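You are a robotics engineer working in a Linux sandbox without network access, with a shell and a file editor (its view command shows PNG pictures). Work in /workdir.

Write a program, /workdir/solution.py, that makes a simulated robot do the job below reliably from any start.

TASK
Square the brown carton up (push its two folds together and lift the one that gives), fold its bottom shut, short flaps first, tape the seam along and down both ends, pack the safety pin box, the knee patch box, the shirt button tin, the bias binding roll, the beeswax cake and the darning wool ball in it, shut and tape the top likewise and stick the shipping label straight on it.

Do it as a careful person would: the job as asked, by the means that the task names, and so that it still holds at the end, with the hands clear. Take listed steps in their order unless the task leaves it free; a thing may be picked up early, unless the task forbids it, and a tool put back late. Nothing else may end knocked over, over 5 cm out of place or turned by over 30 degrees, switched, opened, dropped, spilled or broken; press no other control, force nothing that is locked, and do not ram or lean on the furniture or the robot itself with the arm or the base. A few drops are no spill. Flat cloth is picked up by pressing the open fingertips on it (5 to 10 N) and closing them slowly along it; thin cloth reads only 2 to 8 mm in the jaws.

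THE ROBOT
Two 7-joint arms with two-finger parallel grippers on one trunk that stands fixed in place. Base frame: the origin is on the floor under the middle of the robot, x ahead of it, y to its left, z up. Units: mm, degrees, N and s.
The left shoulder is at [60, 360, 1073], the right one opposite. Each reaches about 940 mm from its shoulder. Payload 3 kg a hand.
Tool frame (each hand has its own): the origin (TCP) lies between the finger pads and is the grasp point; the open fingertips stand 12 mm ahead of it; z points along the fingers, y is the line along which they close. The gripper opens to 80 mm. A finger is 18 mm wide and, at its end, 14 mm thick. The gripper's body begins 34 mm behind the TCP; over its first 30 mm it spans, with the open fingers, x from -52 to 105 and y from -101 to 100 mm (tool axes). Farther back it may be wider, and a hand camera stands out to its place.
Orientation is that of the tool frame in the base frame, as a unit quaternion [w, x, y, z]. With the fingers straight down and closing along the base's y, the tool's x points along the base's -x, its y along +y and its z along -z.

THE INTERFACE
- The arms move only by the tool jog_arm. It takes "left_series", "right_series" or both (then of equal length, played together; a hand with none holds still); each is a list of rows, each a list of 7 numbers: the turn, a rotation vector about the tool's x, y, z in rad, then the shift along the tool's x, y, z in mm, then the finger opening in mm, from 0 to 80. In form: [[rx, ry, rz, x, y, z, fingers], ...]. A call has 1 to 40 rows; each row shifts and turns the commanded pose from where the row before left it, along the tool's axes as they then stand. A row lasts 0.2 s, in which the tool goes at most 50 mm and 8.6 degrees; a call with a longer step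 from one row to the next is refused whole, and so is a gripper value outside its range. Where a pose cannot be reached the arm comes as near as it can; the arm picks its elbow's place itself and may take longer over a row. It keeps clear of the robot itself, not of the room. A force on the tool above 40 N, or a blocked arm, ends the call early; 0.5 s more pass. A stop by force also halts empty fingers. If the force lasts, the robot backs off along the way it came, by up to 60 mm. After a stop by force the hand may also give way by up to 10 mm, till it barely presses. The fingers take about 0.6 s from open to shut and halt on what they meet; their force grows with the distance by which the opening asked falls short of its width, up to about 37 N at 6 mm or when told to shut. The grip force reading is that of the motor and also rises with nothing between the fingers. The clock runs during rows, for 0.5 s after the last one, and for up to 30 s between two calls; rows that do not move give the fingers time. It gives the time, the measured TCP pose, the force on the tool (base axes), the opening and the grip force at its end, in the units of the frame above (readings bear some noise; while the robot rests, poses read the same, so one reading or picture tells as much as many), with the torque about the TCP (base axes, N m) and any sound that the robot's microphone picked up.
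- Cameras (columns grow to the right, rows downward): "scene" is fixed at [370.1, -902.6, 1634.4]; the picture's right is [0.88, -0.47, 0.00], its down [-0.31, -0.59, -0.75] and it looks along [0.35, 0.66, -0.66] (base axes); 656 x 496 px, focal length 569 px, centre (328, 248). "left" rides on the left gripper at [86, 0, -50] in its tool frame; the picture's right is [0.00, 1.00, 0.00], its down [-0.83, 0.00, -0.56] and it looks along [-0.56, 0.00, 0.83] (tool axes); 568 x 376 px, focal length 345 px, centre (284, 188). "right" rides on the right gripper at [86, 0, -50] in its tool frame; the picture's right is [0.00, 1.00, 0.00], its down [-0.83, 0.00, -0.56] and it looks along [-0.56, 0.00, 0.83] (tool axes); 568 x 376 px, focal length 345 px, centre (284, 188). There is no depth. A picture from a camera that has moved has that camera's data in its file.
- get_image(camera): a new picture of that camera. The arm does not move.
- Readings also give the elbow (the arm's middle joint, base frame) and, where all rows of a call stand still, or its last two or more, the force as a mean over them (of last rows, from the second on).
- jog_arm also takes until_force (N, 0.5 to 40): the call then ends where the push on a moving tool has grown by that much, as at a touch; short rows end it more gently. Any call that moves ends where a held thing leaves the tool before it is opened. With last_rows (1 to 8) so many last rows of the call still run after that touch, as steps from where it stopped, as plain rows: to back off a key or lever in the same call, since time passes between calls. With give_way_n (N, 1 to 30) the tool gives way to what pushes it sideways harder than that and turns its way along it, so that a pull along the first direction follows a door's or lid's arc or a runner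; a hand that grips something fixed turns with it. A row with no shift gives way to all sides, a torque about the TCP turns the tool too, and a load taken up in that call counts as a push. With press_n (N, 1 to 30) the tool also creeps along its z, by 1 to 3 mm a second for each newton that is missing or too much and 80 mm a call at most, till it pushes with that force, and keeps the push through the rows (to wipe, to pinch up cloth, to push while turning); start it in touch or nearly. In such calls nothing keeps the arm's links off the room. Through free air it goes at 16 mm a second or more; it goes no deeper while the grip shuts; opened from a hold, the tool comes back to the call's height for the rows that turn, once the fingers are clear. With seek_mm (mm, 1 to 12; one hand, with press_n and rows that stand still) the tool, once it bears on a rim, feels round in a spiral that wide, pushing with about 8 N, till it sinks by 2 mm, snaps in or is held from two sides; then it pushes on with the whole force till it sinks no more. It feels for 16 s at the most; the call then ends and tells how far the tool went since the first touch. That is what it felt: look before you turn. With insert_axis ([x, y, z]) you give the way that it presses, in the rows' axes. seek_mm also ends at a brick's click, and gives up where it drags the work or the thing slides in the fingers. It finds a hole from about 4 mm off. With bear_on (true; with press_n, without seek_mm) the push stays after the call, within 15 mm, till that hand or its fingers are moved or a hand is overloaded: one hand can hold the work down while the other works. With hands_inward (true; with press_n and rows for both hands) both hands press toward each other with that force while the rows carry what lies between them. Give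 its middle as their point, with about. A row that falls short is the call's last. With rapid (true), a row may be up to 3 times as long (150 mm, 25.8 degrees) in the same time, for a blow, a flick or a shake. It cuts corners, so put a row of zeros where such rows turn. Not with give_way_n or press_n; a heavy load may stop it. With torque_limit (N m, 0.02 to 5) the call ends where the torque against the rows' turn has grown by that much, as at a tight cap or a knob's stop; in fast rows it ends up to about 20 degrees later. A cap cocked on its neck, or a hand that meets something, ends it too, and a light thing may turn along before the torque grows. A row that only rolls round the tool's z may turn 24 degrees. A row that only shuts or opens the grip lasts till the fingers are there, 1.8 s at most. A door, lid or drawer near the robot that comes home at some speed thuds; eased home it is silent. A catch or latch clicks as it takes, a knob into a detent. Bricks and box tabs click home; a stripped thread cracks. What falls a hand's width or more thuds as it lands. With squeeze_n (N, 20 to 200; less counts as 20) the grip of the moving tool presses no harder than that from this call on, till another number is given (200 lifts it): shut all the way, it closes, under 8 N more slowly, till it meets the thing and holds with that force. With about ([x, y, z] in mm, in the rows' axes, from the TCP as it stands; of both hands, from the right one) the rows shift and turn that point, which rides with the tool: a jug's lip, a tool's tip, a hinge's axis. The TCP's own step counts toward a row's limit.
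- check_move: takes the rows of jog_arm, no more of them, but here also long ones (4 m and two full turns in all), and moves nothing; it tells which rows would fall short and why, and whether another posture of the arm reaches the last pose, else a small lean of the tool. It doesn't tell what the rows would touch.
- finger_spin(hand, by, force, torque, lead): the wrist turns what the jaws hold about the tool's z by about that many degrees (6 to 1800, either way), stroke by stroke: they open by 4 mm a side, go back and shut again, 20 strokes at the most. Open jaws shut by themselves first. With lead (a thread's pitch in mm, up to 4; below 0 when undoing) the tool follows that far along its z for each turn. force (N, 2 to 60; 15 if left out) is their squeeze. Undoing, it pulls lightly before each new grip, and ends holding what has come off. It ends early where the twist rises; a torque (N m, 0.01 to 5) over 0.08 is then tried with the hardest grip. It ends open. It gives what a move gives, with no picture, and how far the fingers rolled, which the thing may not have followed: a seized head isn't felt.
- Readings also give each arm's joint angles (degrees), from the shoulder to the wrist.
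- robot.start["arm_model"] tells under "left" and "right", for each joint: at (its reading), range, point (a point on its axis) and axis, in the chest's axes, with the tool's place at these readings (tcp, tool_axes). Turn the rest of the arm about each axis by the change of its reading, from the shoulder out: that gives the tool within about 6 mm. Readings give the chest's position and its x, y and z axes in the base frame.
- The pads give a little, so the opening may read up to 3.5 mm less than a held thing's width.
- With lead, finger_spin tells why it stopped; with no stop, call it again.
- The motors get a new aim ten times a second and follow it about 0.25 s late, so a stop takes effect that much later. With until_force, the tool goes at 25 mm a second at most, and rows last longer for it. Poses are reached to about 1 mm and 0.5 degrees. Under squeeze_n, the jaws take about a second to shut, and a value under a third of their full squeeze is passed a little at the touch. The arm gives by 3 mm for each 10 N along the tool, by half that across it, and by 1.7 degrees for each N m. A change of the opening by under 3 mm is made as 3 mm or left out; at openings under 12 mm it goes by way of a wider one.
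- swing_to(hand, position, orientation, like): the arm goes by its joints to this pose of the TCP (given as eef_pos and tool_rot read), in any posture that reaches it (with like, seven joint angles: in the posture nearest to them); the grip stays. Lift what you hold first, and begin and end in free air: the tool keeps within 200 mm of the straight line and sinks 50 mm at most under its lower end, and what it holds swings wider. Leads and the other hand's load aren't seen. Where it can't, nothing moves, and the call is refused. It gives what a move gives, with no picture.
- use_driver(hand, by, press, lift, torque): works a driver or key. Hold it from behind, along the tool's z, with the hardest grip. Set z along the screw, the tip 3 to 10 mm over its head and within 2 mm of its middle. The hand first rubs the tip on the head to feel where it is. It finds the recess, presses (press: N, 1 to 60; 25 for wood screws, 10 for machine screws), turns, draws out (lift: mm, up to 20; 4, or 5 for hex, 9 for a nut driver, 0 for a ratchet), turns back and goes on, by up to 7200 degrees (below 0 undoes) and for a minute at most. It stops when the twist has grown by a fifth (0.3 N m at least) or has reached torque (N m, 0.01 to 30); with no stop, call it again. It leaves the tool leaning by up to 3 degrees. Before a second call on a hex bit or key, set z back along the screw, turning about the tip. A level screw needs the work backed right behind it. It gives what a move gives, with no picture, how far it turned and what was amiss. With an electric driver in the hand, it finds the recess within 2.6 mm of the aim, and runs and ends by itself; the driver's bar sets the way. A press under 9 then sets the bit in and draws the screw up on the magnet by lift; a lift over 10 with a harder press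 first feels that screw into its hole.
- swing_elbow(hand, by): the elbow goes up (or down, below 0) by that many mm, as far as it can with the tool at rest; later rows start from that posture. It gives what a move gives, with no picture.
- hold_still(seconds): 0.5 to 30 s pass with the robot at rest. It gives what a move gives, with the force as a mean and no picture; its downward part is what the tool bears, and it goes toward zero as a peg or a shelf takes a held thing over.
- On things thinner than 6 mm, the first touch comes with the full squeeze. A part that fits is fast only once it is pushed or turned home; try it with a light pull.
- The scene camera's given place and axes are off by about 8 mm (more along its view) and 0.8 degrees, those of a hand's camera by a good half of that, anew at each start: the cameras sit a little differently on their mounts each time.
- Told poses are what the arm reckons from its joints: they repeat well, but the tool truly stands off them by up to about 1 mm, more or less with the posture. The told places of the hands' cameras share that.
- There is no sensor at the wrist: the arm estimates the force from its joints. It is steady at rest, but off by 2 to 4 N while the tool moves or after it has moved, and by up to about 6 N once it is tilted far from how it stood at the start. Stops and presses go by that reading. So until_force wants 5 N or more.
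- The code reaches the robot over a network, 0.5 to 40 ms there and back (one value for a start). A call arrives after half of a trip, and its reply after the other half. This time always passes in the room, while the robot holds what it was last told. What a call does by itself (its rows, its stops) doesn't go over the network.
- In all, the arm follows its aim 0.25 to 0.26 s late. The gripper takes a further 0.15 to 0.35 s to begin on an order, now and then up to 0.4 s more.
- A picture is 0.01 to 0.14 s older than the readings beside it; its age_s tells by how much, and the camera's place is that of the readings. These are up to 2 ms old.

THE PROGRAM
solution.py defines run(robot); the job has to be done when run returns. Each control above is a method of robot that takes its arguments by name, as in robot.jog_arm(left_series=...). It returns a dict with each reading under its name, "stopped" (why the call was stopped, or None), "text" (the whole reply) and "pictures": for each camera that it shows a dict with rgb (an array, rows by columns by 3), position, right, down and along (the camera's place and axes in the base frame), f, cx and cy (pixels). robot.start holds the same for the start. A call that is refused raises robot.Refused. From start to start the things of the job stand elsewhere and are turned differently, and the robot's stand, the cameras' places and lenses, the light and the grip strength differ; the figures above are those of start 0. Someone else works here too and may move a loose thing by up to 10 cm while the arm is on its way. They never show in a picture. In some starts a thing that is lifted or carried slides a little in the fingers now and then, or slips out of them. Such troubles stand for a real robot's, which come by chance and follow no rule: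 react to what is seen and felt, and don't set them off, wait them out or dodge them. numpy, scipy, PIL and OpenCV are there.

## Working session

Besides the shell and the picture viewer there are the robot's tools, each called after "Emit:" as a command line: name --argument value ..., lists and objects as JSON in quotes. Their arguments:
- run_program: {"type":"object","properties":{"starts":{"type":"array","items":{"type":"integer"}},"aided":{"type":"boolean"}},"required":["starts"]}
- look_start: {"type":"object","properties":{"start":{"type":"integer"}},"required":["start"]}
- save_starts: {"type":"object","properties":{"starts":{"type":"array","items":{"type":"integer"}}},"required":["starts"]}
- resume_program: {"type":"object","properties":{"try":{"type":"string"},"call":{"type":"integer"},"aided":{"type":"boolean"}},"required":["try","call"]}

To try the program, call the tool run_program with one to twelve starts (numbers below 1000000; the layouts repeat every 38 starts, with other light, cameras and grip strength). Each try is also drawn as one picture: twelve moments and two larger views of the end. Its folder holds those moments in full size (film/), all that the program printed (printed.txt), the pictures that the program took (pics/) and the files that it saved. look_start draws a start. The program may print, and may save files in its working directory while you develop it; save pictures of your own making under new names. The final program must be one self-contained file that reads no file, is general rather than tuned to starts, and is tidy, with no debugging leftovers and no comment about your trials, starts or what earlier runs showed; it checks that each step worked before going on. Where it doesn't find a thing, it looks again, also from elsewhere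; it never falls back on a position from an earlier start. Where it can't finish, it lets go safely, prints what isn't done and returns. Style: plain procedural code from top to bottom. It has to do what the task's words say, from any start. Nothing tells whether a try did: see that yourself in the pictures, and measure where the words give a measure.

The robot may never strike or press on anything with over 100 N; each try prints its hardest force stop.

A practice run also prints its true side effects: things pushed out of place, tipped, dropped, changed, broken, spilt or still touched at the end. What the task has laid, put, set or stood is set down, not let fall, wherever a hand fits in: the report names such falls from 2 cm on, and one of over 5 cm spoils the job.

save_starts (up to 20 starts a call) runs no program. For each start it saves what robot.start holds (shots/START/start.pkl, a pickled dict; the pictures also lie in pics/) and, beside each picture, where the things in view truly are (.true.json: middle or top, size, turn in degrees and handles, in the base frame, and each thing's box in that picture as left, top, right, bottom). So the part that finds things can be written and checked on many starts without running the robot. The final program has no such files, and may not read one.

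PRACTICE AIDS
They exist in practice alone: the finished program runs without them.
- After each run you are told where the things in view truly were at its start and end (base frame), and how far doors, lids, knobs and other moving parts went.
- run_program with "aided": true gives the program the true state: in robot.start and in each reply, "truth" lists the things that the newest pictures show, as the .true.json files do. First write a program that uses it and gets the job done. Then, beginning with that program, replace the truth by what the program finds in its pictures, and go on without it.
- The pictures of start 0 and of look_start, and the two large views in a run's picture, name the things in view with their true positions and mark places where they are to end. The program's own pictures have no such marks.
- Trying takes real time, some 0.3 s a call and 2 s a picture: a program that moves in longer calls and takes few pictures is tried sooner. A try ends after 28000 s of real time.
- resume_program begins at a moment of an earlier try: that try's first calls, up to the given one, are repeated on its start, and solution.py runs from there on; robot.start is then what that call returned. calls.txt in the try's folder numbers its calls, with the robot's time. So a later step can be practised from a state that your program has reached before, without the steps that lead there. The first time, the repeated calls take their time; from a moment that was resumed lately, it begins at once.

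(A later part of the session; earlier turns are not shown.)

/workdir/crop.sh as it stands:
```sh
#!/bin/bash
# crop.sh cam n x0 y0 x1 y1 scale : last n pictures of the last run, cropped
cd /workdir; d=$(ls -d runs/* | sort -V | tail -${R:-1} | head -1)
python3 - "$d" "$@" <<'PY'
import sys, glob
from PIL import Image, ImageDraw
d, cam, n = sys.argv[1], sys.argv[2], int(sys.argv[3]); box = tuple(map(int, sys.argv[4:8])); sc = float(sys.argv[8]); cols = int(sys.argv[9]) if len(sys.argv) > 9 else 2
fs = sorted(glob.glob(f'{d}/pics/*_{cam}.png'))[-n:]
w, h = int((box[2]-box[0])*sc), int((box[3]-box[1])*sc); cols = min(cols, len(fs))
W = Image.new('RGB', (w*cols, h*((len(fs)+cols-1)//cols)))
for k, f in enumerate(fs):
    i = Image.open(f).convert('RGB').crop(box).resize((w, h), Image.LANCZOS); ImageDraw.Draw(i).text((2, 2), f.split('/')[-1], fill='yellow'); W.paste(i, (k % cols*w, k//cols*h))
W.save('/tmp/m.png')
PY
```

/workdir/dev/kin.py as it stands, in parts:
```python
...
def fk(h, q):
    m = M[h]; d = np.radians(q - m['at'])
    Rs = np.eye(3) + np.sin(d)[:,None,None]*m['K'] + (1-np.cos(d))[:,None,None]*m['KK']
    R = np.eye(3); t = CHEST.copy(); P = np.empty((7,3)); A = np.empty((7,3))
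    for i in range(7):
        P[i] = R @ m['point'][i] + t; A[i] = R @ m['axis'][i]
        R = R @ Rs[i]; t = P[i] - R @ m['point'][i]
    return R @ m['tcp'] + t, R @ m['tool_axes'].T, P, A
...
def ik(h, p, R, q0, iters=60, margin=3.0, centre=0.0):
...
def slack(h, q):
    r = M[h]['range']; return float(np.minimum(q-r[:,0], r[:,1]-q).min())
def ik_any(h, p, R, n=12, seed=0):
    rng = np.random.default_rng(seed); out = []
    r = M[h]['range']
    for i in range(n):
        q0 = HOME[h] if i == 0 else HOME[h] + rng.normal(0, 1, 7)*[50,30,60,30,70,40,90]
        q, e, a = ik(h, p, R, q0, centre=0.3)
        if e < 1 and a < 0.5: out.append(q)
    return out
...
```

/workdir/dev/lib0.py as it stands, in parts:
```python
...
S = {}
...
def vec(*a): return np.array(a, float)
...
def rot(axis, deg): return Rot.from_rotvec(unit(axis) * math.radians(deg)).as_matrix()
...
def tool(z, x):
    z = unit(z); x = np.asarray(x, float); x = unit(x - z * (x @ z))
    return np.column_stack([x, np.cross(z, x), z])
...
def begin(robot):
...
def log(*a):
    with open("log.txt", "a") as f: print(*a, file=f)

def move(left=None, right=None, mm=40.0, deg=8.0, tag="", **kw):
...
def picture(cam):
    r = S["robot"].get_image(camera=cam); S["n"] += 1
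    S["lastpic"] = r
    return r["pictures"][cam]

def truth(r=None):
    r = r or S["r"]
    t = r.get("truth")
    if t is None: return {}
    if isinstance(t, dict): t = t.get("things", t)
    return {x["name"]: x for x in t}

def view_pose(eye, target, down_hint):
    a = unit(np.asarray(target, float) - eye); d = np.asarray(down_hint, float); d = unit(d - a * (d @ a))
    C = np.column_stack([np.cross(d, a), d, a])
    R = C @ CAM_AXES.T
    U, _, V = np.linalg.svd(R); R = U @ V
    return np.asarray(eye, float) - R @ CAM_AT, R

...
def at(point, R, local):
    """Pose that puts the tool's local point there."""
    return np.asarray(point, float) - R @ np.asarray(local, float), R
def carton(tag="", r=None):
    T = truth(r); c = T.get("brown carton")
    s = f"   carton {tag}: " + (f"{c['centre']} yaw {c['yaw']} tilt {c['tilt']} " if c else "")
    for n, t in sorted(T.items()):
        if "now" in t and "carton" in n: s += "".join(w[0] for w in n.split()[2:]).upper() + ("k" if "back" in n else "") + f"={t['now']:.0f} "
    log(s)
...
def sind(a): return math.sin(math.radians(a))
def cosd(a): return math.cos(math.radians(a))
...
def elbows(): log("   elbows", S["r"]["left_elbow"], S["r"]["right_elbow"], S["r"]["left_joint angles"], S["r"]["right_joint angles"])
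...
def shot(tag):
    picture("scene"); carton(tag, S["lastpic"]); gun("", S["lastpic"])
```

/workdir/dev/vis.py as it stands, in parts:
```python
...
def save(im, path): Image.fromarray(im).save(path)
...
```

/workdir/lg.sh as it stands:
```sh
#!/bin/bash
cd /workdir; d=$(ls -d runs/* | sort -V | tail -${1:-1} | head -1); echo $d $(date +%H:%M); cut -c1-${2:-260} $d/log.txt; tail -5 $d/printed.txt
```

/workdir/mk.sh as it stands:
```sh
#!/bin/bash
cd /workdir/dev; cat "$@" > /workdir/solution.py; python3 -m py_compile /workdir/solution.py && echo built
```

```bash
cd /workdir; cat > dev/e42.py <<'PYEOF'
RESUME = ("055_start8", 262)
C = vec(639, 25, 971.5); e = rot(Z, .9) @ Y; l = rot(Z, .9) @ X
def go(robot):
    begin(robot)
    B = lambda a, b, h: C + e * a + l * b + Z * (h + 7.5)
    def G(a, h, beta): return at(B(a, 0, h), tool(l, e * cosd(beta) + Z * sind(beta)), vec(-185.5, -31.5, 14.5))
    move(right=[G(108, 10, 10)], deg=4); elbows()
    R = tool(-Z, e); R1 = rot(Y, -25) @ R
    move(left=[(vec(600, 560, 1230), R1), (vec(620, 300, 1250), R1), (vec(640, 60, 1220), R1), (B(-10, 0, 120), R), (B(-10, 0, 25), R)]); elbows()
    move(left=[(B(-10, 0, 8), R)], mm=4); carton("anchored")
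    move(right=[G(113.5 - 1 + 13 * sind(t), -1 + 12 * cosd(t), 30) for t in (0, 30, 60, 90)], mm=4); carton()
    for a in (124, 122, 120): move(right=[G(a, -3, 30)])
    move(right=[G(a, -52, 30)], mm=4); shot("down"); elbows()
    for beta in (36, 42, 48, 54):
        move(right=[G(a, -52, beta)], deg=2)
        if "snap" in S["r"]["text"]: break
    move(right=[G(140, -52, 40), G(145, 0, 20)], mm=8); carton()
    move(left=[(B(-10, 0, 120), R), (vec(640, 60, 1220), R1), (vec(620, 300, 1250), R1), (vec(600, 560, 1230), R1)])
    move(right=[G(140, 50, 20), G(0, 70, 45), G(-230, 60, 85)]); elbows()
    c = vec(732, -340, 0); gx = rot(Z, 7) @ X; gy = np.cross(Z, gx)
    Rg = tool(-Z, -gx); Q = c - gx * 45 - gy * 18 + Z * 923.5
    move(right=[(Q + Z * 260, Rg)], deg=6); elbows()
    move(right=[(Q + Z * 20, Rg)], mm=25)
    move(right=[(Q, Rg)], mm=5); shot("down")
    move(right=[(None, None, 50)] * 3 + [(Q + Z * 130, Rg)]); shot("laid")
    L = vec(669, -505, 955)
    move(right=[view_pose(L + vec(-120, 0, 200), L, -X)]); picture("right"); elbows()
    move(right=[view_pose(L + vec(-170, 120, 90), L - X * 30, -Z)]); picture("right"); elbows()
    log(truth(S["lastpic"]).get("label feeder"), truth(S["lastpic"]).get("shipping label"))
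PYEOF
./mk.sh lib0.py e42.py
```

```text
built
```

Emit:
resume_program --try "055_start8" --call 262 --aided true

```text
start 8: the program ran to its end; ended at 612 s after 16 calls; force stops 0; side effects: kit gun is still touched; picture: runs/058_start8/film.png
truly, at the start (base frame, mm): brown carton middle [655.0, 56.0, 882.0], turned -54.0 degrees; safety pin box middle [681.0, 374.0, 896.0], turned -27.0 degrees; brown carton inside top [623.0, 33.0, 958.0], turned -54.0 degrees; knee patch box middle [760.0, 327.0, 898.0], turned -35.0 degrees; shirt button tin middle [839.0, 280.0, 897.0], turned -27.0 degrees; bias binding roll middle [728.0, 453.0, 899.0], turned -35.0 degrees; beeswax cake middle [807.0, 406.0, 896.0], turned -27.0 degrees; darning wool ball middle [886.0, 359.0, 901.0], turned -35.0 degrees; shipping label middle [669.0, -505.0, 955.0], turned -89.0 degrees; brown carton back bottom flap middle [675.0, -115.0, 891.0], turned to 0.0 degrees (shut 90.0, open 0.0); brown carton front bottom flap middle [587.0, 7.0, 882.0], turned to 0.0 degrees (shut 90.0, open 0.0); brown carton left bottom flap middle [570.0, 37.0, 888.0], turned to 0.0 degrees (shut 90.0, open 0.0); brown carton back wall middle [743.0, -65.0, 891.0], turned to 178.0 degrees (shut 90.0, open 0.0); brown carton left wall middle [635.0, 84.0, 888.0], turned to 2.0 degrees (shut 90.0, open 0.0); teal tape gun middle [729.0, -338.0, 909.0], turned 7.0 degrees; brown carton back top flap middle [811.0, -16.0, 891.0], turned to 0.0 degrees (shut 90.0, open 0.0)
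truly, at the end (base frame, mm): brown carton middle [716.0, 20.0, 927.0], turned -89.0 degrees; shipping label middle [669.0, -505.0, 955.0], turned -89.0 degrees; brown carton back top flap middle [601.0, 17.0, 974.0], turned to 90.0 degrees (shut 90.0, open 0.0); brown carton front top flap middle [679.0, 20.0, 973.0], turned to 90.0 degrees (shut 90.0, open 0.0); brown carton right top flap middle [640.0, -56.0, 970.0], turned to 89.7 degrees (shut 90.0, open 0.0); teal tape gun middle [633.0, 197.0, 1067.0], turned -87.0 degrees; brown carton left top flap middle [640.0, 92.0, 970.0], turned to 89.7 degrees (shut 90.0, open 0.0); brown carton back wall middle [563.0, 16.0, 928.0], turned to 90.9 degrees (shut 90.0, open 0.0); brown carton right wall middle [641.0, -94.0, 928.0], turned to 89.1 degrees (shut 90.0, open 0.0); brown carton left wall middle [638.0, 130.0, 928.0], turned to 89.1 degrees (shut 90.0, open 0.0); order tray middle [784.0, 367.0, 887.0], turned -31.0 degrees; repair ticket middle [620.0, 610.0, 881.0], turned -90.0 degrees; rubber stamp middle [720.0, 610.0, 919.0], turned -90.0 degrees
truly, parts that move: brown carton back bottom flap turns from 90 (shut) to 0 (open) degrees: 0 at the start, 0 to 0 on the way, 0 at the end; brown carton front bottom flap turns from 90 (shut) to 0 (open) degrees: 0 at the start, 0 to 0 on the way, 0 at the end; brown carton left bottom flap turns from 90 (shut) to 0 (open) degrees: 0 at the start, 0 to 0 on the way, 0 at the end; brown carton back wall turns from 90 (shut) to 0 (open) degrees: 178 at the start, 90.8 to 178 on the way, 90.9 at the end; brown carton left wall turns from 90 (shut) to 0 (open) degrees: 2 at the start, 2 to 89.2 on the way, 89.1 at the end; brown carton back top flap turns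 from 90 (shut) to 0 (open) degrees: 0 at the start, 0 to 90 on the way, 90 at the end; brown carton left top flap turns from 90 (shut) to 0 (open) degrees: 89.7 at the start, 89.7 to 89.7 on the way, 89.7 at the end; brown carton front top flap turns from 90 (shut) to 0 (open) degrees: 89.7 at the start, 89.7 to 90 on the way, 90 at the end
```

```bash
cd /workdir; ./lg.sh 1 330 | tail -62; ./crop.sh right 2 0 0 568 376 1.35 2; cp /tmp/m.png /tmp/a.png; ./crop.sh scene 3 130 100 520 400 1.3 3; python3 -c "
from PIL import Image
a=Image.open('/tmp/a.png'); b=Image.open('/tmp/m.png'); W=Image.new('RGB',(max(a.width,b.width),a.height+b.height)); W.paste(a,(0,0)); W.paste(b,(0,a.height)); W.save('/tmp/m.png')"
```

```text
runs/058_start8 00:33
[263]  t=584 |l 618,560,1149.3 e=1.8/0.4 F=1.1,3.0,0.4 g=40.2 |r 622,310,1051.8 e=2.2/0.3 F=1.7,0.3,-4.1 g=22.0
   elbows [188.2, 487.9, 1345.0] [284.7, -137.8, 1156.1] [-60.6, 20.8, 35.8, 86.7, 23.7, 94.1, 63.6] [33.1, 65.4, 49.9, 62.7, -141.2, 78.9, -150.2]
[264]  t=593 |l 641,49,1189.4 e=1.3/0.6 F=-0.3,0.9,0.2 g=40.2 |r 622,310,1051.6 e=2.2/0.1 F=1.0,-0.1,-3.3 g=22.0
[265]  t=595 |l 640,14,1003.3 e=1.5/0.7 F=1.3,1.0,0.9 g=40.2 |r 622,310,1051.5 e=2.0/0.2 F=0.9,1.3,-3.9 g=22.0
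   elbows [183.0, 137.9, 1278.1] [285.1, -137.9, 1156.9] [-102.5, -42.7, 118.5, 90.8, 39.4, 70.7, -79.9] [33.1, 65.3, 49.6, 62.9, -141.2, 78.8, -150.1]
[266]  t=596 |l 640,14,987.3 e=1.4/0.6 F=-0.3,-0.3,0.5 g=40.2 |r 622,310,1051.7 e=2.1/0.1 F=1.1,0.4,-3.6 g=22.0
   carton anchored: [716.0, 26.0, 927.0] yaw -89.0 tilt 90 BTFk=90 BWk=91 FTF=90 LTF=90 LW=89 RW=89 
[267]  t=602 |l 640,15,987.3 e=1.3/0.7 F=-1.0,0.1,0.6 g=40.5 |r 622,296,1098.2 e=2.2/0.3 F=1.6,0.5,-6.2 g=22.0
   carton : [716.0, 26.0, 927.0] yaw -89.0 tilt 90 BTFk=90 BWk=91 FTF=90 LTF=90 LW=89 RW=89 
[268]  t=602 |l 640,15,987.3 e=1.3/0.7 F=-1.0,-0.1,0.9 g=40.5 |r 623,294,1095.9 e=3.0/0.3 F=2.0,2.0,-6.3 g=22.0 <heard: rip>
[269]  t=603 |l 640,15,987.3 e=1.3/0.7 F=-1.1,-0.2,1.0 g=40.5 |r 622,293,1096.5 e=1.8/0.5 F=2.6,4.1,-5.4 g=22.0
[270]  t=604 |l 640,14,987.4 e=1.4/0.7 F=-0.9,-0.9,1.4 g=40.2 |r 621,291,1096.5 e=2.0/0.8 F=1.8,4.3,-6.1 g=22.0
[271]  t=607 |l 640,15,987.3 e=1.4/0.7 F=-1.2,-0.4,1.5 g=40.2 |r 622,291,1046.5 e=2.3/0.7 F=1.7,2.0,-6.0 g=22.0
   carton down: [717.0, 24.0, 927.0] yaw -89.0 tilt 90 BTFk=90 BWk=91 FTF=90 LTF=90 LW=89 RTF=90 RW=89 
   gun  [('teal tape gun', {'centre': [636.0, 243.0, 1038.0], 'yaw': -89.0, 'tilt': 90})]
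   elbows [191.1, 148.0, 1283.9] [310.1, -166.0, 1153.0] [-105.8, -40.2, 124.5, 92.1, 35.6, 67.0, -78.0] [24.6, 68.1, 60.4, 70.9, -150.0, 83.8, -131.1]
[273]  t=608 |l 640,15,987.3 e=1.4/0.7 F=-0.9,-0.3,1.0 g=40.2 |r 622,277,1060.9 e=2.2/0.4 F=1.4,5.0,-6.6 g=22.0
[274]  t=609 |l 640,15,987.4 e=1.4/0.7 F=-1.1,0.4,0.8 g=40.2 |r 622,262,1074.3 e=1.8/0.4 F=1.7,0.7,-7.5 g=22.0
[275]  t=610 |l 640,14,987.5 e=1.7/0.6 F=-1.7,-2.8,1.7 g=40.2 |r 623,247,1085.7 e=2.1/0.1 F=2.7,5.4,-7.8 g=22.0
[276]  t=611 |l 640,7,987.7 e=7.9/0.5 F=-0.4,-18.6,-7.3 g=40.2 |r 620,235,1095.1 e=6.5/1.2 F=0.2,21.5,0.8 g=22.0 <the right forearm leant on something, up to 28 N>
[277]  t=612 |l 640,9,988.4 e=6.0/1.1 F=-0.6,-0.7,-0.9 g=40.2 |r 618,237,1093.4 e=98.6/33.4 F=0.7,3.5,-7.2 g=22.0 <the left forearm leant on something, up to 30 N> <stopped in row 2 (right hand): the arm was blocked>
   carton abort: [716.0, 20.0, 927.0] yaw -89.0 tilt 90 BTFk=90 BWk=91 FTF=90 LTF=90 LW=89 RTF=90 RW=89 Traceback (most recent call last):
  File "<stdin>", line 6, in <module>
ZeroDivisionError: integer division or modulo by zero
```

View /tmp/m.png

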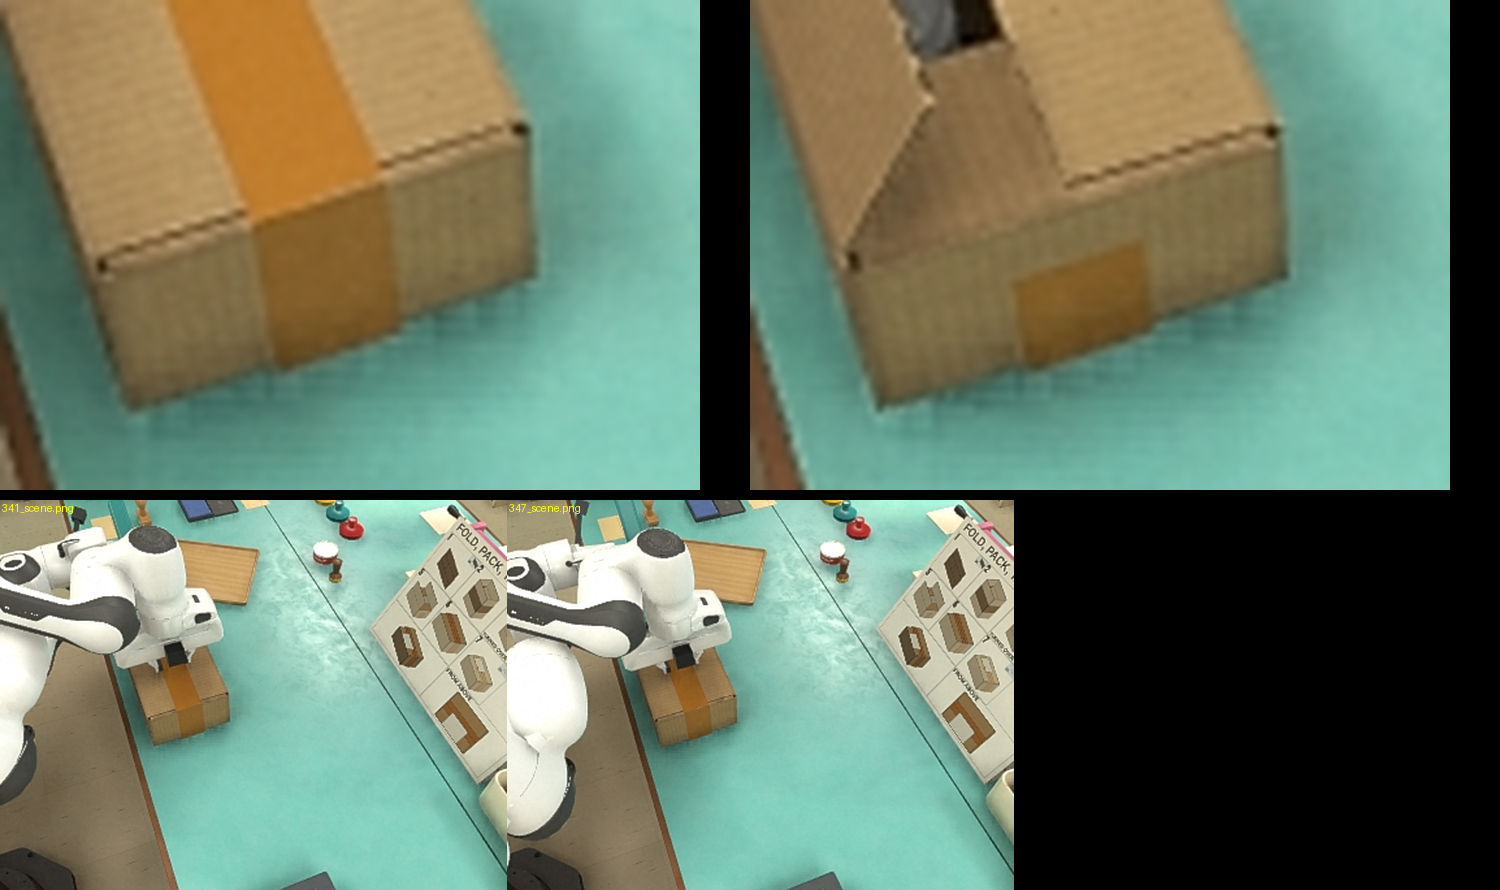

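```bash
cd /workdir/dev; cat > cross.py <<'PYEOF'
from kin import *
exec(open('lib0.py').read())
def family(h, p, R, n=40):
    out = []
    for q in ik_any(h, p, R, n=n):
        out.append(q)
    return out
def sweep(h, p, R, q0):
    res = []
    for sgn in (1, -1):
        q = q0.copy(); last = None
        for k in range(60):
            t, T, P, A = fk(h, q); J = np.vstack([np.cross(A, t-P).T/300, A.T])
            nv = np.linalg.svd(J)[2][-1]
            if last is None: nv = nv*sgn
            elif nv @ last < 0: nv = -nv
            last = nv
            q2, e, a = ik(h, p, R, q + nv*6)
            if e > 1 or a > .5 or np.linalg.norm(q2-q) < 2: break
            q = q2; res.append(q)
    return res + [q0]
def segd(a, b, c, d):
    s = np.linspace(0, 1, 15)[:, None]
    return np.linalg.norm((a + (b-a)*s)[:, None] - (c + (d-c)*s)[None], axis=2).min()
def parts(h, q, gun=False):
    t, T, P, A = fk(h, q); L = lambda *v: t + T @ vec(*v)
    out = [(P[1], P[3], 70), (P[3], P[5], 65), (P[5], L(0,0,-207), 58), (L(0,0,-207), L(0,0,-105), 46), (L(0,-80,-65), L(0,80,-65), 32), (L(90,0,-65), L(90,0,-64), 26)]
    if gun: out += [(L(100,0,14), L(-180,-30,14), 25), (L(-80,26,14), L(-80,26,15), 58)]
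    return out
def clear(A, B): return min(segd(a, b, c, d) - r - s for a, b, r in A for c, d, s in B)
if __name__ == '__main__':
  for th in (0, 60, 75, 90):
    for C in ((640, 20), (670, -115), (610, -115), (610, 20)):
        for top in (975, 1051):
            e = rot(Z, th) @ Y; l = rot(Z, th) @ X; c = vec(*C, top)
            G = lambda a, h, beta: at(c + e*a + Z*h, tool(l, e*cosd(beta) + Z*sind(beta)), vec(-185.5, -31.5, 14.5))
            p, R = G(126, -50, 50); qs = ik_any('right', p, R, n=20)
            pl, Rl = c + e*(-10 if th == 0 else -30) + Z*12, tool(-Z, e)
            ql = ik_any('left', pl, Rl, n=3)
            if not qs or not ql: print(th, C, top, 'no ik', len(qs), len(ql)); continue
            qs = [q for q in qs if q[5] > 0] or qs
            RS = sweep('right', p, R, qs[0])[::3]; LS = sweep('left', pl, Rl, ql[0])[::4]
            PR = [parts('right', q, True) for q in RS]; PL = [parts('left', q) for q in LS]
            D = np.array([[clear(a, b) for b in PL] for a in PR]); i, j = np.unravel_index(D.argmax(), D.shape)
            up = int(np.argmax([x[0][1][2] for x in PL]))
            print(th, C, top, f"best {D.max():.0f} Lelbow-up {D[:,up].min():.0f}..{D[:,up].max():.0f}", 'R', RS[i].round(0), PR[i][0][1].round(0), 'L', PL[j][0][1].round(0), 'slack', round(max(slack('right', q) for q in RS)))
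PYEOF
timeout 550 python3 cross.py
```

```text
0 (640, 20) 975 best -14 Lelbow-up -30..-14 R [ 102.   81.  -86.   85.  -20.   18. -118.] [  76.  -37. 1115.] L [ 245.  247. 1317.] slack 58
0 (640, 20) 1051 best -14 Lelbow-up -42..-14 R [ 102.   76.  -88.   84.  -14.   18. -129.] [  78.  -42. 1146.] L [ 225.  243. 1330.] slack 63
0 (670, -115) 975 best -14 Lelbow-up -94..-14 R [ 104.   94.  -88.  106.   44.   -2. -169.] [  63.  -35. 1047.] L [ 255.  107. 1140.] slack 58
0 (670, -115) 1051 best -56 Lelbow-up -125..-57 R [ 104.   83.  -91.  107.   25.   -2. -162.] [  62.  -36. 1115.] L [ 300.  161. 1171.] slack 63
0 (610, -115) 975 best -14 Lelbow-up -62..-14 R [ 115.   87.  -92.  119.  -11.   -4. -122.] [   0.  -40. 1091.] L [ 249.  181. 1270.] slack 59
0 (610, -115) 1051 best -14 Lelbow-up -78..-14 R [ 115.   79.  -96.  117.  -11.   -2. -132.] [ 1.000e+00 -4.600e+01  1.143e+03] L [ 240.  181. 1279.] slack 58
0 (610, 20) 975 best -14 Lelbow-up -24..-14 R [100.  56. -64.  86. -69.  34. -94.] [  86.  -68. 1217.] L [ 240.  276. 1332.] slack 61
0 (610, 20) 1051 best -14 Lelbow-up -39..-14 R [ 105.   96. -101.   88.   36.   22. -161.] [  56.  -34. 1056.] L [ 222.  281. 1345.] slack 66
60 (640, 20) 975 no ik 0 3
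60 (640, 20) 1051 best 6 Lelbow-up -36..-36 R [-23. -26.  70. 134. 160.  43.  -0.] [ -11. -245. 1370.] L [ 377.  364. 1151.] slack 5
60 (670, -115) 975 no ik 12 0
60 (670, -115) 1051 no ik 14 0
60 (610, -115) 975 best 6 Lelbow-up -13..-13 R [-14. -36.  56. 161. 156.  63.   3.] [ -68. -257. 1355.] L [ 367.  252. 1098.] slack 12
60 (610, -115) 1051 best 6 Lelbow-up -36..-36 R [-10. -45.  48. 157. 148.  56.  15.] [-112. -269. 1335.] L [ 349.  231. 1153.] slack 17
60 (610, 20) 975 no ik 0 3
60 (610, 20) 1051 best 6 Lelbow-up -23..-23 R [-25. -44.  73. 138. 161.  47.  17.] [ -90. -202. 1316.] L [ 373.  387. 1164.] slack 3
75 (640, 20) 975 best 6 Lelbow-up 6..6 R [-31. -25.  70. 148. 144.  70.   2.] [   8. -239. 1372.] L [ 262.  240. 1300.] slack 29
75 (640, 20) 1051 best 6 Lelbow-up 6..6 R [-20. -32.  58. 146. 139.  66.  14.] [ -39. -249. 1364.] L [ 259.  259. 1312.] slack 32
75 (670, -115) 975 no ik 18 0
75 (670, -115) 1051 no ik 19 0
75 (610, -115) 975 best 6 Lelbow-up 6..6 R [ -7. -31.  31. 166. 126.  78.   2.] [ -34. -305. 1381.] L [ 367.  266. 1132.] slack 21
75 (610, -115) 1051 best 6 Lelbow-up 6..6 R [-10. -44.  32. 164. 123.  77.  17.] [ -98. -289. 1350.] L [ 352.  239. 1155.] slack 25
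75 (610, 20) 975 best 6 Lelbow-up 6..6 R [-17. -24.  60. 152. 145.  67.  -1.] [  -4. -265. 1379.] L [ 243.  247. 1319.] slack 25
75 (610, 20) 1051 best 6 Lelbow-up 6..6 R [-17. -39.  58. 150. 142.  67.  17.] [ -79. -245. 1345.] L [ 224.  245. 1331.] slack 28
90 (640, 20) 975 best 6 Lelbow-up 6..6 R [120. -76. -77. 147.  79.   5. -10.] [ 279. -582. 1169.] L [ 271.  261. 1301.] slack 28
90 (640, 20) 1051 best 6 Lelbow-up 6..6 R [116. -68. -66. 146.  77.   8.   4.] [ 251. -580. 1220.] L [ 256.  260. 1314.] slack 29
90 (670, -115) 975 best 6 Lelbow-up 6..6 R [ 91. -70. -79. 155.  46.  28.  19.] [ 145. -650. 1198.] L [ 316.  166. 1133.] slack 23
90 (670, -115) 1051 no ik 17 0
90 (610, -115) 975 best 6 Lelbow-up 6..6 R [ 83. -72. -73. 165.  50.  25.  18.] [ 101. -662. 1191.] L [ 371.  260. 1078.] slack 13
90 (610, -115) 1051 best 6 Lelbow-up 6..6 R [ 82. -77. -63. 164.  43.  23.  35.] [  90. -666. 1183.] L [ 238.   91. 1127.] slack 15
90 (610, 20) 975 best 6 Lelbow-up 6..6 R [122. -86. -74. 148.  88.  -5. -23.] [ 293. -584. 1117.] L [ 245.  255. 1321.] slack 25
90 (610, 20) 1051 best 6 Lelbow-up 6..6 R [119. -78. -64. 149.  79.  -3.   0.] [ 272. -586. 1177.] L [ 386.  370. 1084.] slack 26
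```

```bash
cd /workdir; ls; ls dev; cat dev/lib0.py; cat mk.sh lg.sh crop.sh
```

```text
__pycache__
crop.sh
dev
lg.sh
mk.sh
pics
runs
shots
solution.py
start0
cross.py
e1.py
e10.py
e11.py
e12.py
e13.py
e14.py
e15.py
e16.py
e17.py
e18.py
e19.py
e2.py
e20.py
e21.py
e22.py
e23.py
e24.py
e25.py
e26.py
e27.py
e28.py
e29.py
e3.py
e30.py
e31.py
e32.py
e33.py
e34.py
e35.py
e36.py
e37.py
e38.py
e39.py
e4.py
e40.py
e41.py
e42.py
e5.py
e6.py
e7.py
e8.py
e9.py
fit0.py
gapcalc.py
kin.py
lanes.py
layouts.py
lib0.py
mont.py
plan_view.py
post.py
reach.py
th.py
vis.py
import math, json, pickle
import numpy as np
import cv2
from scipy.spatial.transform import Rotation as Rot, Slerp

S = {}
RESUME = None
HANDS = ("left", "right")
CAM_AT = np.array([86.0, 0.0, -50.0])
CAM_AXES = np.array([[0, 1, 0], [-0.8265, 0, -0.5630], [-0.5630, 0, 0.8265]]).T
TABLE = 880.0
X, Y, Z = np.eye(3)

def vec(*a): return np.array(a, float)
def unit(v):
    v = np.asarray(v, float); return v / np.linalg.norm(v)
def rot(axis, deg): return Rot.from_rotvec(unit(axis) * math.radians(deg)).as_matrix()
def quat(R):
    q = Rot.from_matrix(R).as_quat(); return [float(q[3]), float(q[0]), float(q[1]), float(q[2])]
def mat(q): return Rot.from_quat([q[1], q[2], q[3], q[0]]).as_matrix()
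def tool(z, x):
    z = unit(z); x = np.asarray(x, float); x = unit(x - z * (x @ z))
    return np.column_stack([x, np.cross(z, x), z])
DOWN = tool(-Z, -X)

def begin(robot):
    S["robot"] = robot; S["r"] = robot.start
    S["grip"] = {h: 80.0 if robot.start[h + "_finger_gap"] > 75 else 0.0 for h in HANDS}
    S["cmd"] = {h: pose(h) for h in HANDS}
    S["n"] = 0
    if RESUME:
        st = pickle.load(open(f"/workdir/runs/{RESUME[0]}/states.pkl", "rb"))
        S["states"] = {k: v for k, v in st.items() if k <= RESUME[1]}
        S["n"] = RESUME[1]; S["cmd"], S["grip"], S["r"], S["mem"] = pickle.loads(st[max(S["states"])])
def keep():
    r = {k: v for k, v in S["r"].items() if k != "pictures"}
    S.setdefault("states", {})[S["n"]] = pickle.dumps((S["cmd"], S["grip"], r, S.setdefault("mem", {})))
    pickle.dump(S["states"], open("states.pkl", "wb"))
def pose(h):
    r = S["r"]; return np.array(r[h + "_eef_pos"], float), mat(r[h + "_tool_rot"])
def force(h): return np.array(S["r"][h + "_ft_force"], float)
def gap(h): return S["r"][h + "_finger_gap"]
def joints(h): return np.array(S["r"][h + "_joint angles"], float)

def split(R, h):
    z = R[:, 2]; ax = np.cross(-Z, z); n = np.linalg.norm(ax)
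    tilt = ax / n * math.atan2(n, -z[2]) if n > 1e-9 else np.zeros(3)
    x = Rot.from_rotvec(-tilt).apply(R[:, 0]); mid = (50 + 130 * max(0, z[0])) * (1 if h == "right" else -1)
    return np.r_[tilt, (math.degrees(math.atan2(-x[1], -x[0])) - mid + 180) % 360 - 180 + mid]
def join(s): return Rot.from_rotvec(s[:3]).as_matrix() @ rot(Z, s[3]) @ DOWN
def densify(start, grip, way, mm, deg, h="right"):
    out = []; p0, R0 = start
    for w in way:
        p1 = p0 if w[0] is None else np.asarray(w[0], float)
        R1 = R0 if len(w) < 2 or w[1] is None else w[1]
        grip = grip if len(w) < 3 or w[2] is None else w[2]
        rv = Rot.from_matrix(R0.T @ R1).as_rotvec(); ang = math.degrees(np.linalg.norm(rv))
        f = lambda t: R0 @ Rot.from_rotvec(rv * t).as_matrix()
        if ang > 50:
            s0, s1 = split(R0, h), split(R1, h)
            if not out:
                k = (joints(h)[6] + 45) * (1 if h == "left" else -1)
                s0 = split(R0 @ rot(Z, k), h); s0[3] += k
            f = lambda t: join(s0 + (s1 - s0) * t)
            ang = 10 * max(math.degrees(Rot.from_matrix(f(k / 10).T @ f(k / 10 + .1)).magnitude()) for k in range(10))
        n = max(1, math.ceil(np.linalg.norm(p1 - p0) / mm - 1e-6), math.ceil(ang / deg - 1e-6))
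        for i in range(1, n + 1):
            out.append((p0 + (p1 - p0) * i / n, f(i / n), grip))
        p0, R0 = p1, R1
    return out

def to_rows(start, poses):
    rows = []; p0, R0 = start
    for p, R, g in poses:
        rows.append([float(v) for v in (*Rot.from_matrix(R0.T @ R).as_rotvec(), *(R0.T @ (p - p0)), g)])
        p0, R0 = p, R
    return rows

def report(tag=""):
    r = S["r"]
    s = f"[{S['n']}] {tag} t={r['time_s']:.0f}"
    for h in HANDS:
        p, R = pose(h); pc, Rc = S["cmd"][h]
        e = math.degrees(np.linalg.norm(Rot.from_matrix(R.T @ Rc).as_rotvec()))
        s += f" |{h[0]} {p[0]:.0f},{p[1]:.0f},{p[2]:.1f} e={np.linalg.norm(p-pc):.1f}/{e:.1f} F={force(h)[0]:.1f},{force(h)[1]:.1f},{force(h)[2]:.1f} g={gap(h)}"
    for l in r["text"].split("\n"):
        k = l.split(":")[0]
        if not (k.startswith(("left_", "right_", "chest", "time_s", "stops so far")) or "joints allow" in k): s += " <" + l[:170].split("; the commanded pose")[0] + ">"
    log(s)
def log(*a):
    with open("log.txt", "a") as f: print(*a, file=f)

def move(left=None, right=None, mm=40.0, deg=8.0, tag="", **kw):
    ways = {h: w for h, w in (("left", left), ("right", right)) if w}
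    paths = {h: densify(S["cmd"][h], S["grip"][h], w, mm, deg, h) for h, w in ways.items()}
    n = max(len(p) for p in paths.values())
    for h in paths: paths[h] += [paths[h][-1]] * (n - len(paths[h]))
    for i in range(0, n, 40):
        args = {h + "_series": to_rows(S["cmd"][h], paths[h][i:i + 40]) for h in paths}
        S["r"] = S["robot"].jog_arm(**args, **kw); S["n"] += 1
        for h in paths:
            p, R, g = paths[h][min(i + 39, n - 1)]
            S["cmd"][h] = (p, R); S["grip"][h] = g
        report(tag)
        if S["r"]["stopped"]:
            for h in HANDS: S["cmd"][h] = pose(h)
            break
        if "out of reach" in S["r"]["text"]:
            for h in paths: S["cmd"][h] = pose(h)
            break
    keep()
    if S.get("strict", True) and (("until_force" not in kw and S["r"]["stopped"]) or "out of reach" in S["r"]["text"]):
        carton("abort"); picture("scene"); raise SystemExit
    return S["r"]

def swing(h, p, R, like=None):
    kw = {} if like is None else {"like": [float(v) for v in like]}
    S["r"] = S["robot"].swing_to(hand=h, position=[float(v) for v in p], orientation=quat(R), **kw); S["n"] += 1
    S["cmd"][h] = (np.asarray(p, float), R); report("swing"); keep()
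    return S["r"]

def picture(cam):
    r = S["robot"].get_image(camera=cam); S["n"] += 1
    S["lastpic"] = r
    return r["pictures"][cam]

def truth(r=None):
    r = r or S["r"]
    t = r.get("truth")
    if t is None: return {}
    if isinstance(t, dict): t = t.get("things", t)
    return {x["name"]: x for x in t}

def view_pose(eye, target, down_hint):
    a = unit(np.asarray(target, float) - eye); d = np.asarray(down_hint, float); d = unit(d - a * (d @ a))
    C = np.column_stack([np.cross(d, a), d, a])
    R = C @ CAM_AXES.T
    U, _, V = np.linalg.svd(R); R = U @ V
    return np.asarray(eye, float) - R @ CAM_AT, R

def lean(d, t, cam=-1):
    """Tool that points down and t degrees toward d; camera on d's side (cam=1) or the other."""
    z = -Z * math.cos(math.radians(t)) + unit(d) * math.sin(math.radians(t))
    return tool(z, cam * (unit(d) * math.cos(math.radians(t)) + Z * math.sin(math.radians(t))))
def at(point, R, local):
    """Pose that puts the tool's local point there."""
    return np.asarray(point, float) - R @ np.asarray(local, float), R
def carton(tag="", r=None):
    T = truth(r); c = T.get("brown carton")
    s = f"   carton {tag}: " + (f"{c['centre']} yaw {c['yaw']} tilt {c['tilt']} " if c else "")
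    for n, t in sorted(T.items()):
        if "now" in t and "carton" in n: s += "".join(w[0] for w in n.split()[2:]).upper() + ("k" if "back" in n else "") + f"={t['now']:.0f} "
    log(s)
def wait(s):
    S["r"] = S["robot"].hold_still(seconds=s); S["n"] += 1; report("wait"); keep()

def sind(a): return math.sin(math.radians(a))
def cosd(a): return math.cos(math.radians(a))
def on_flap(hinge, inward, r, phi, R, local=(0, 0, 12), extra=0.0):
    m = -inward * cosd(phi) + Z * sind(phi)
    p = hinge + (inward * sind(phi) + Z * cosd(phi)) * r + m * (3.5 + extra + 9 * abs(R[:, 0] @ m))
    return at(p, R, local)
def look_truth(tag=""):
    picture("scene"); carton(tag, S["lastpic"])
def run(robot):
    try: go(robot)
    except SystemExit: pass
def check(tag="", **ways):
    paths = {h: densify(S["cmd"][h], S["grip"][h], w, 1000, 170) for h, w in ways.items()}
    n = max(len(p) for p in paths.values())
    for h in paths: paths[h] += [paths[h][-1]] * (n - len(paths[h]))
    r = S["robot"].check_move(**{h + "_series": to_rows(S["cmd"][h], paths[h]) for h in paths}); S["n"] += 1
    log("   check", tag, r["text"][:400].replace("\n", " | "))
    return r
def elbows(): log("   elbows", S["r"]["left_elbow"], S["r"]["right_elbow"], S["r"]["left_joint angles"], S["r"]["right_joint angles"])
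def gun(tag="", r=None):
    T = truth(r)
    log("   gun", tag, [(n, {k: v for k, v in t.items() if k not in ("name", "box", "size", "foot_top_z", "handles")}) for n, t in T.items() if "tape gun" in n])
def shot(tag):
    picture("scene"); carton(tag, S["lastpic"]); gun("", S["lastpic"])
#!/bin/bash
cd /workdir/dev; cat "$@" > /workdir/solution.py; python3 -m py_compile /workdir/solution.py && echo built
#!/bin/bash
cd /workdir; d=$(ls -d runs/* | sort -V | tail -${1:-1} | head -1); echo $d $(date +%H:%M); cut -c1-${2:-260} $d/log.txt; tail -5 $d/printed.txt
#!/bin/bash
# crop.sh cam n x0 y0 x1 y1 scale : last n pictures of the last run, cropped
cd /workdir; d=$(ls -d runs/* | sort -V | tail -${R:-1} | head -1)
python3 - "$d" "$@" <<'PY'
import sys, glob
from PIL import Image, ImageDraw
d, cam, n = sys.argv[1], sys.argv[2], int(sys.argv[3]); box = tuple(map(int, sys.argv[4:8])); sc = float(sys.argv[8]); cols = int(sys.argv[9]) if len(sys.argv) > 9 else 2
fs = sorted(glob.glob(f'{d}/pics/*_{cam}.png'))[-n:]
w, h = int((box[2]-box[0])*sc), int((box[3]-box[1])*sc); cols = min(cols, len(fs))
W = Image.new('RGB', (w*cols, h*((len(fs)+cols-1)//cols)))
for k, f in enumerate(fs):
    i = Image.open(f).convert('RGB').crop(box).resize((w, h), Image.LANCZOS); ImageDraw.Draw(i).text((2, 2), f.split('/')[-1], fill='yellow'); W.paste(i, (k % cols*w, k//cols*h))
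W.save('/tmp/m.png')
PY
```

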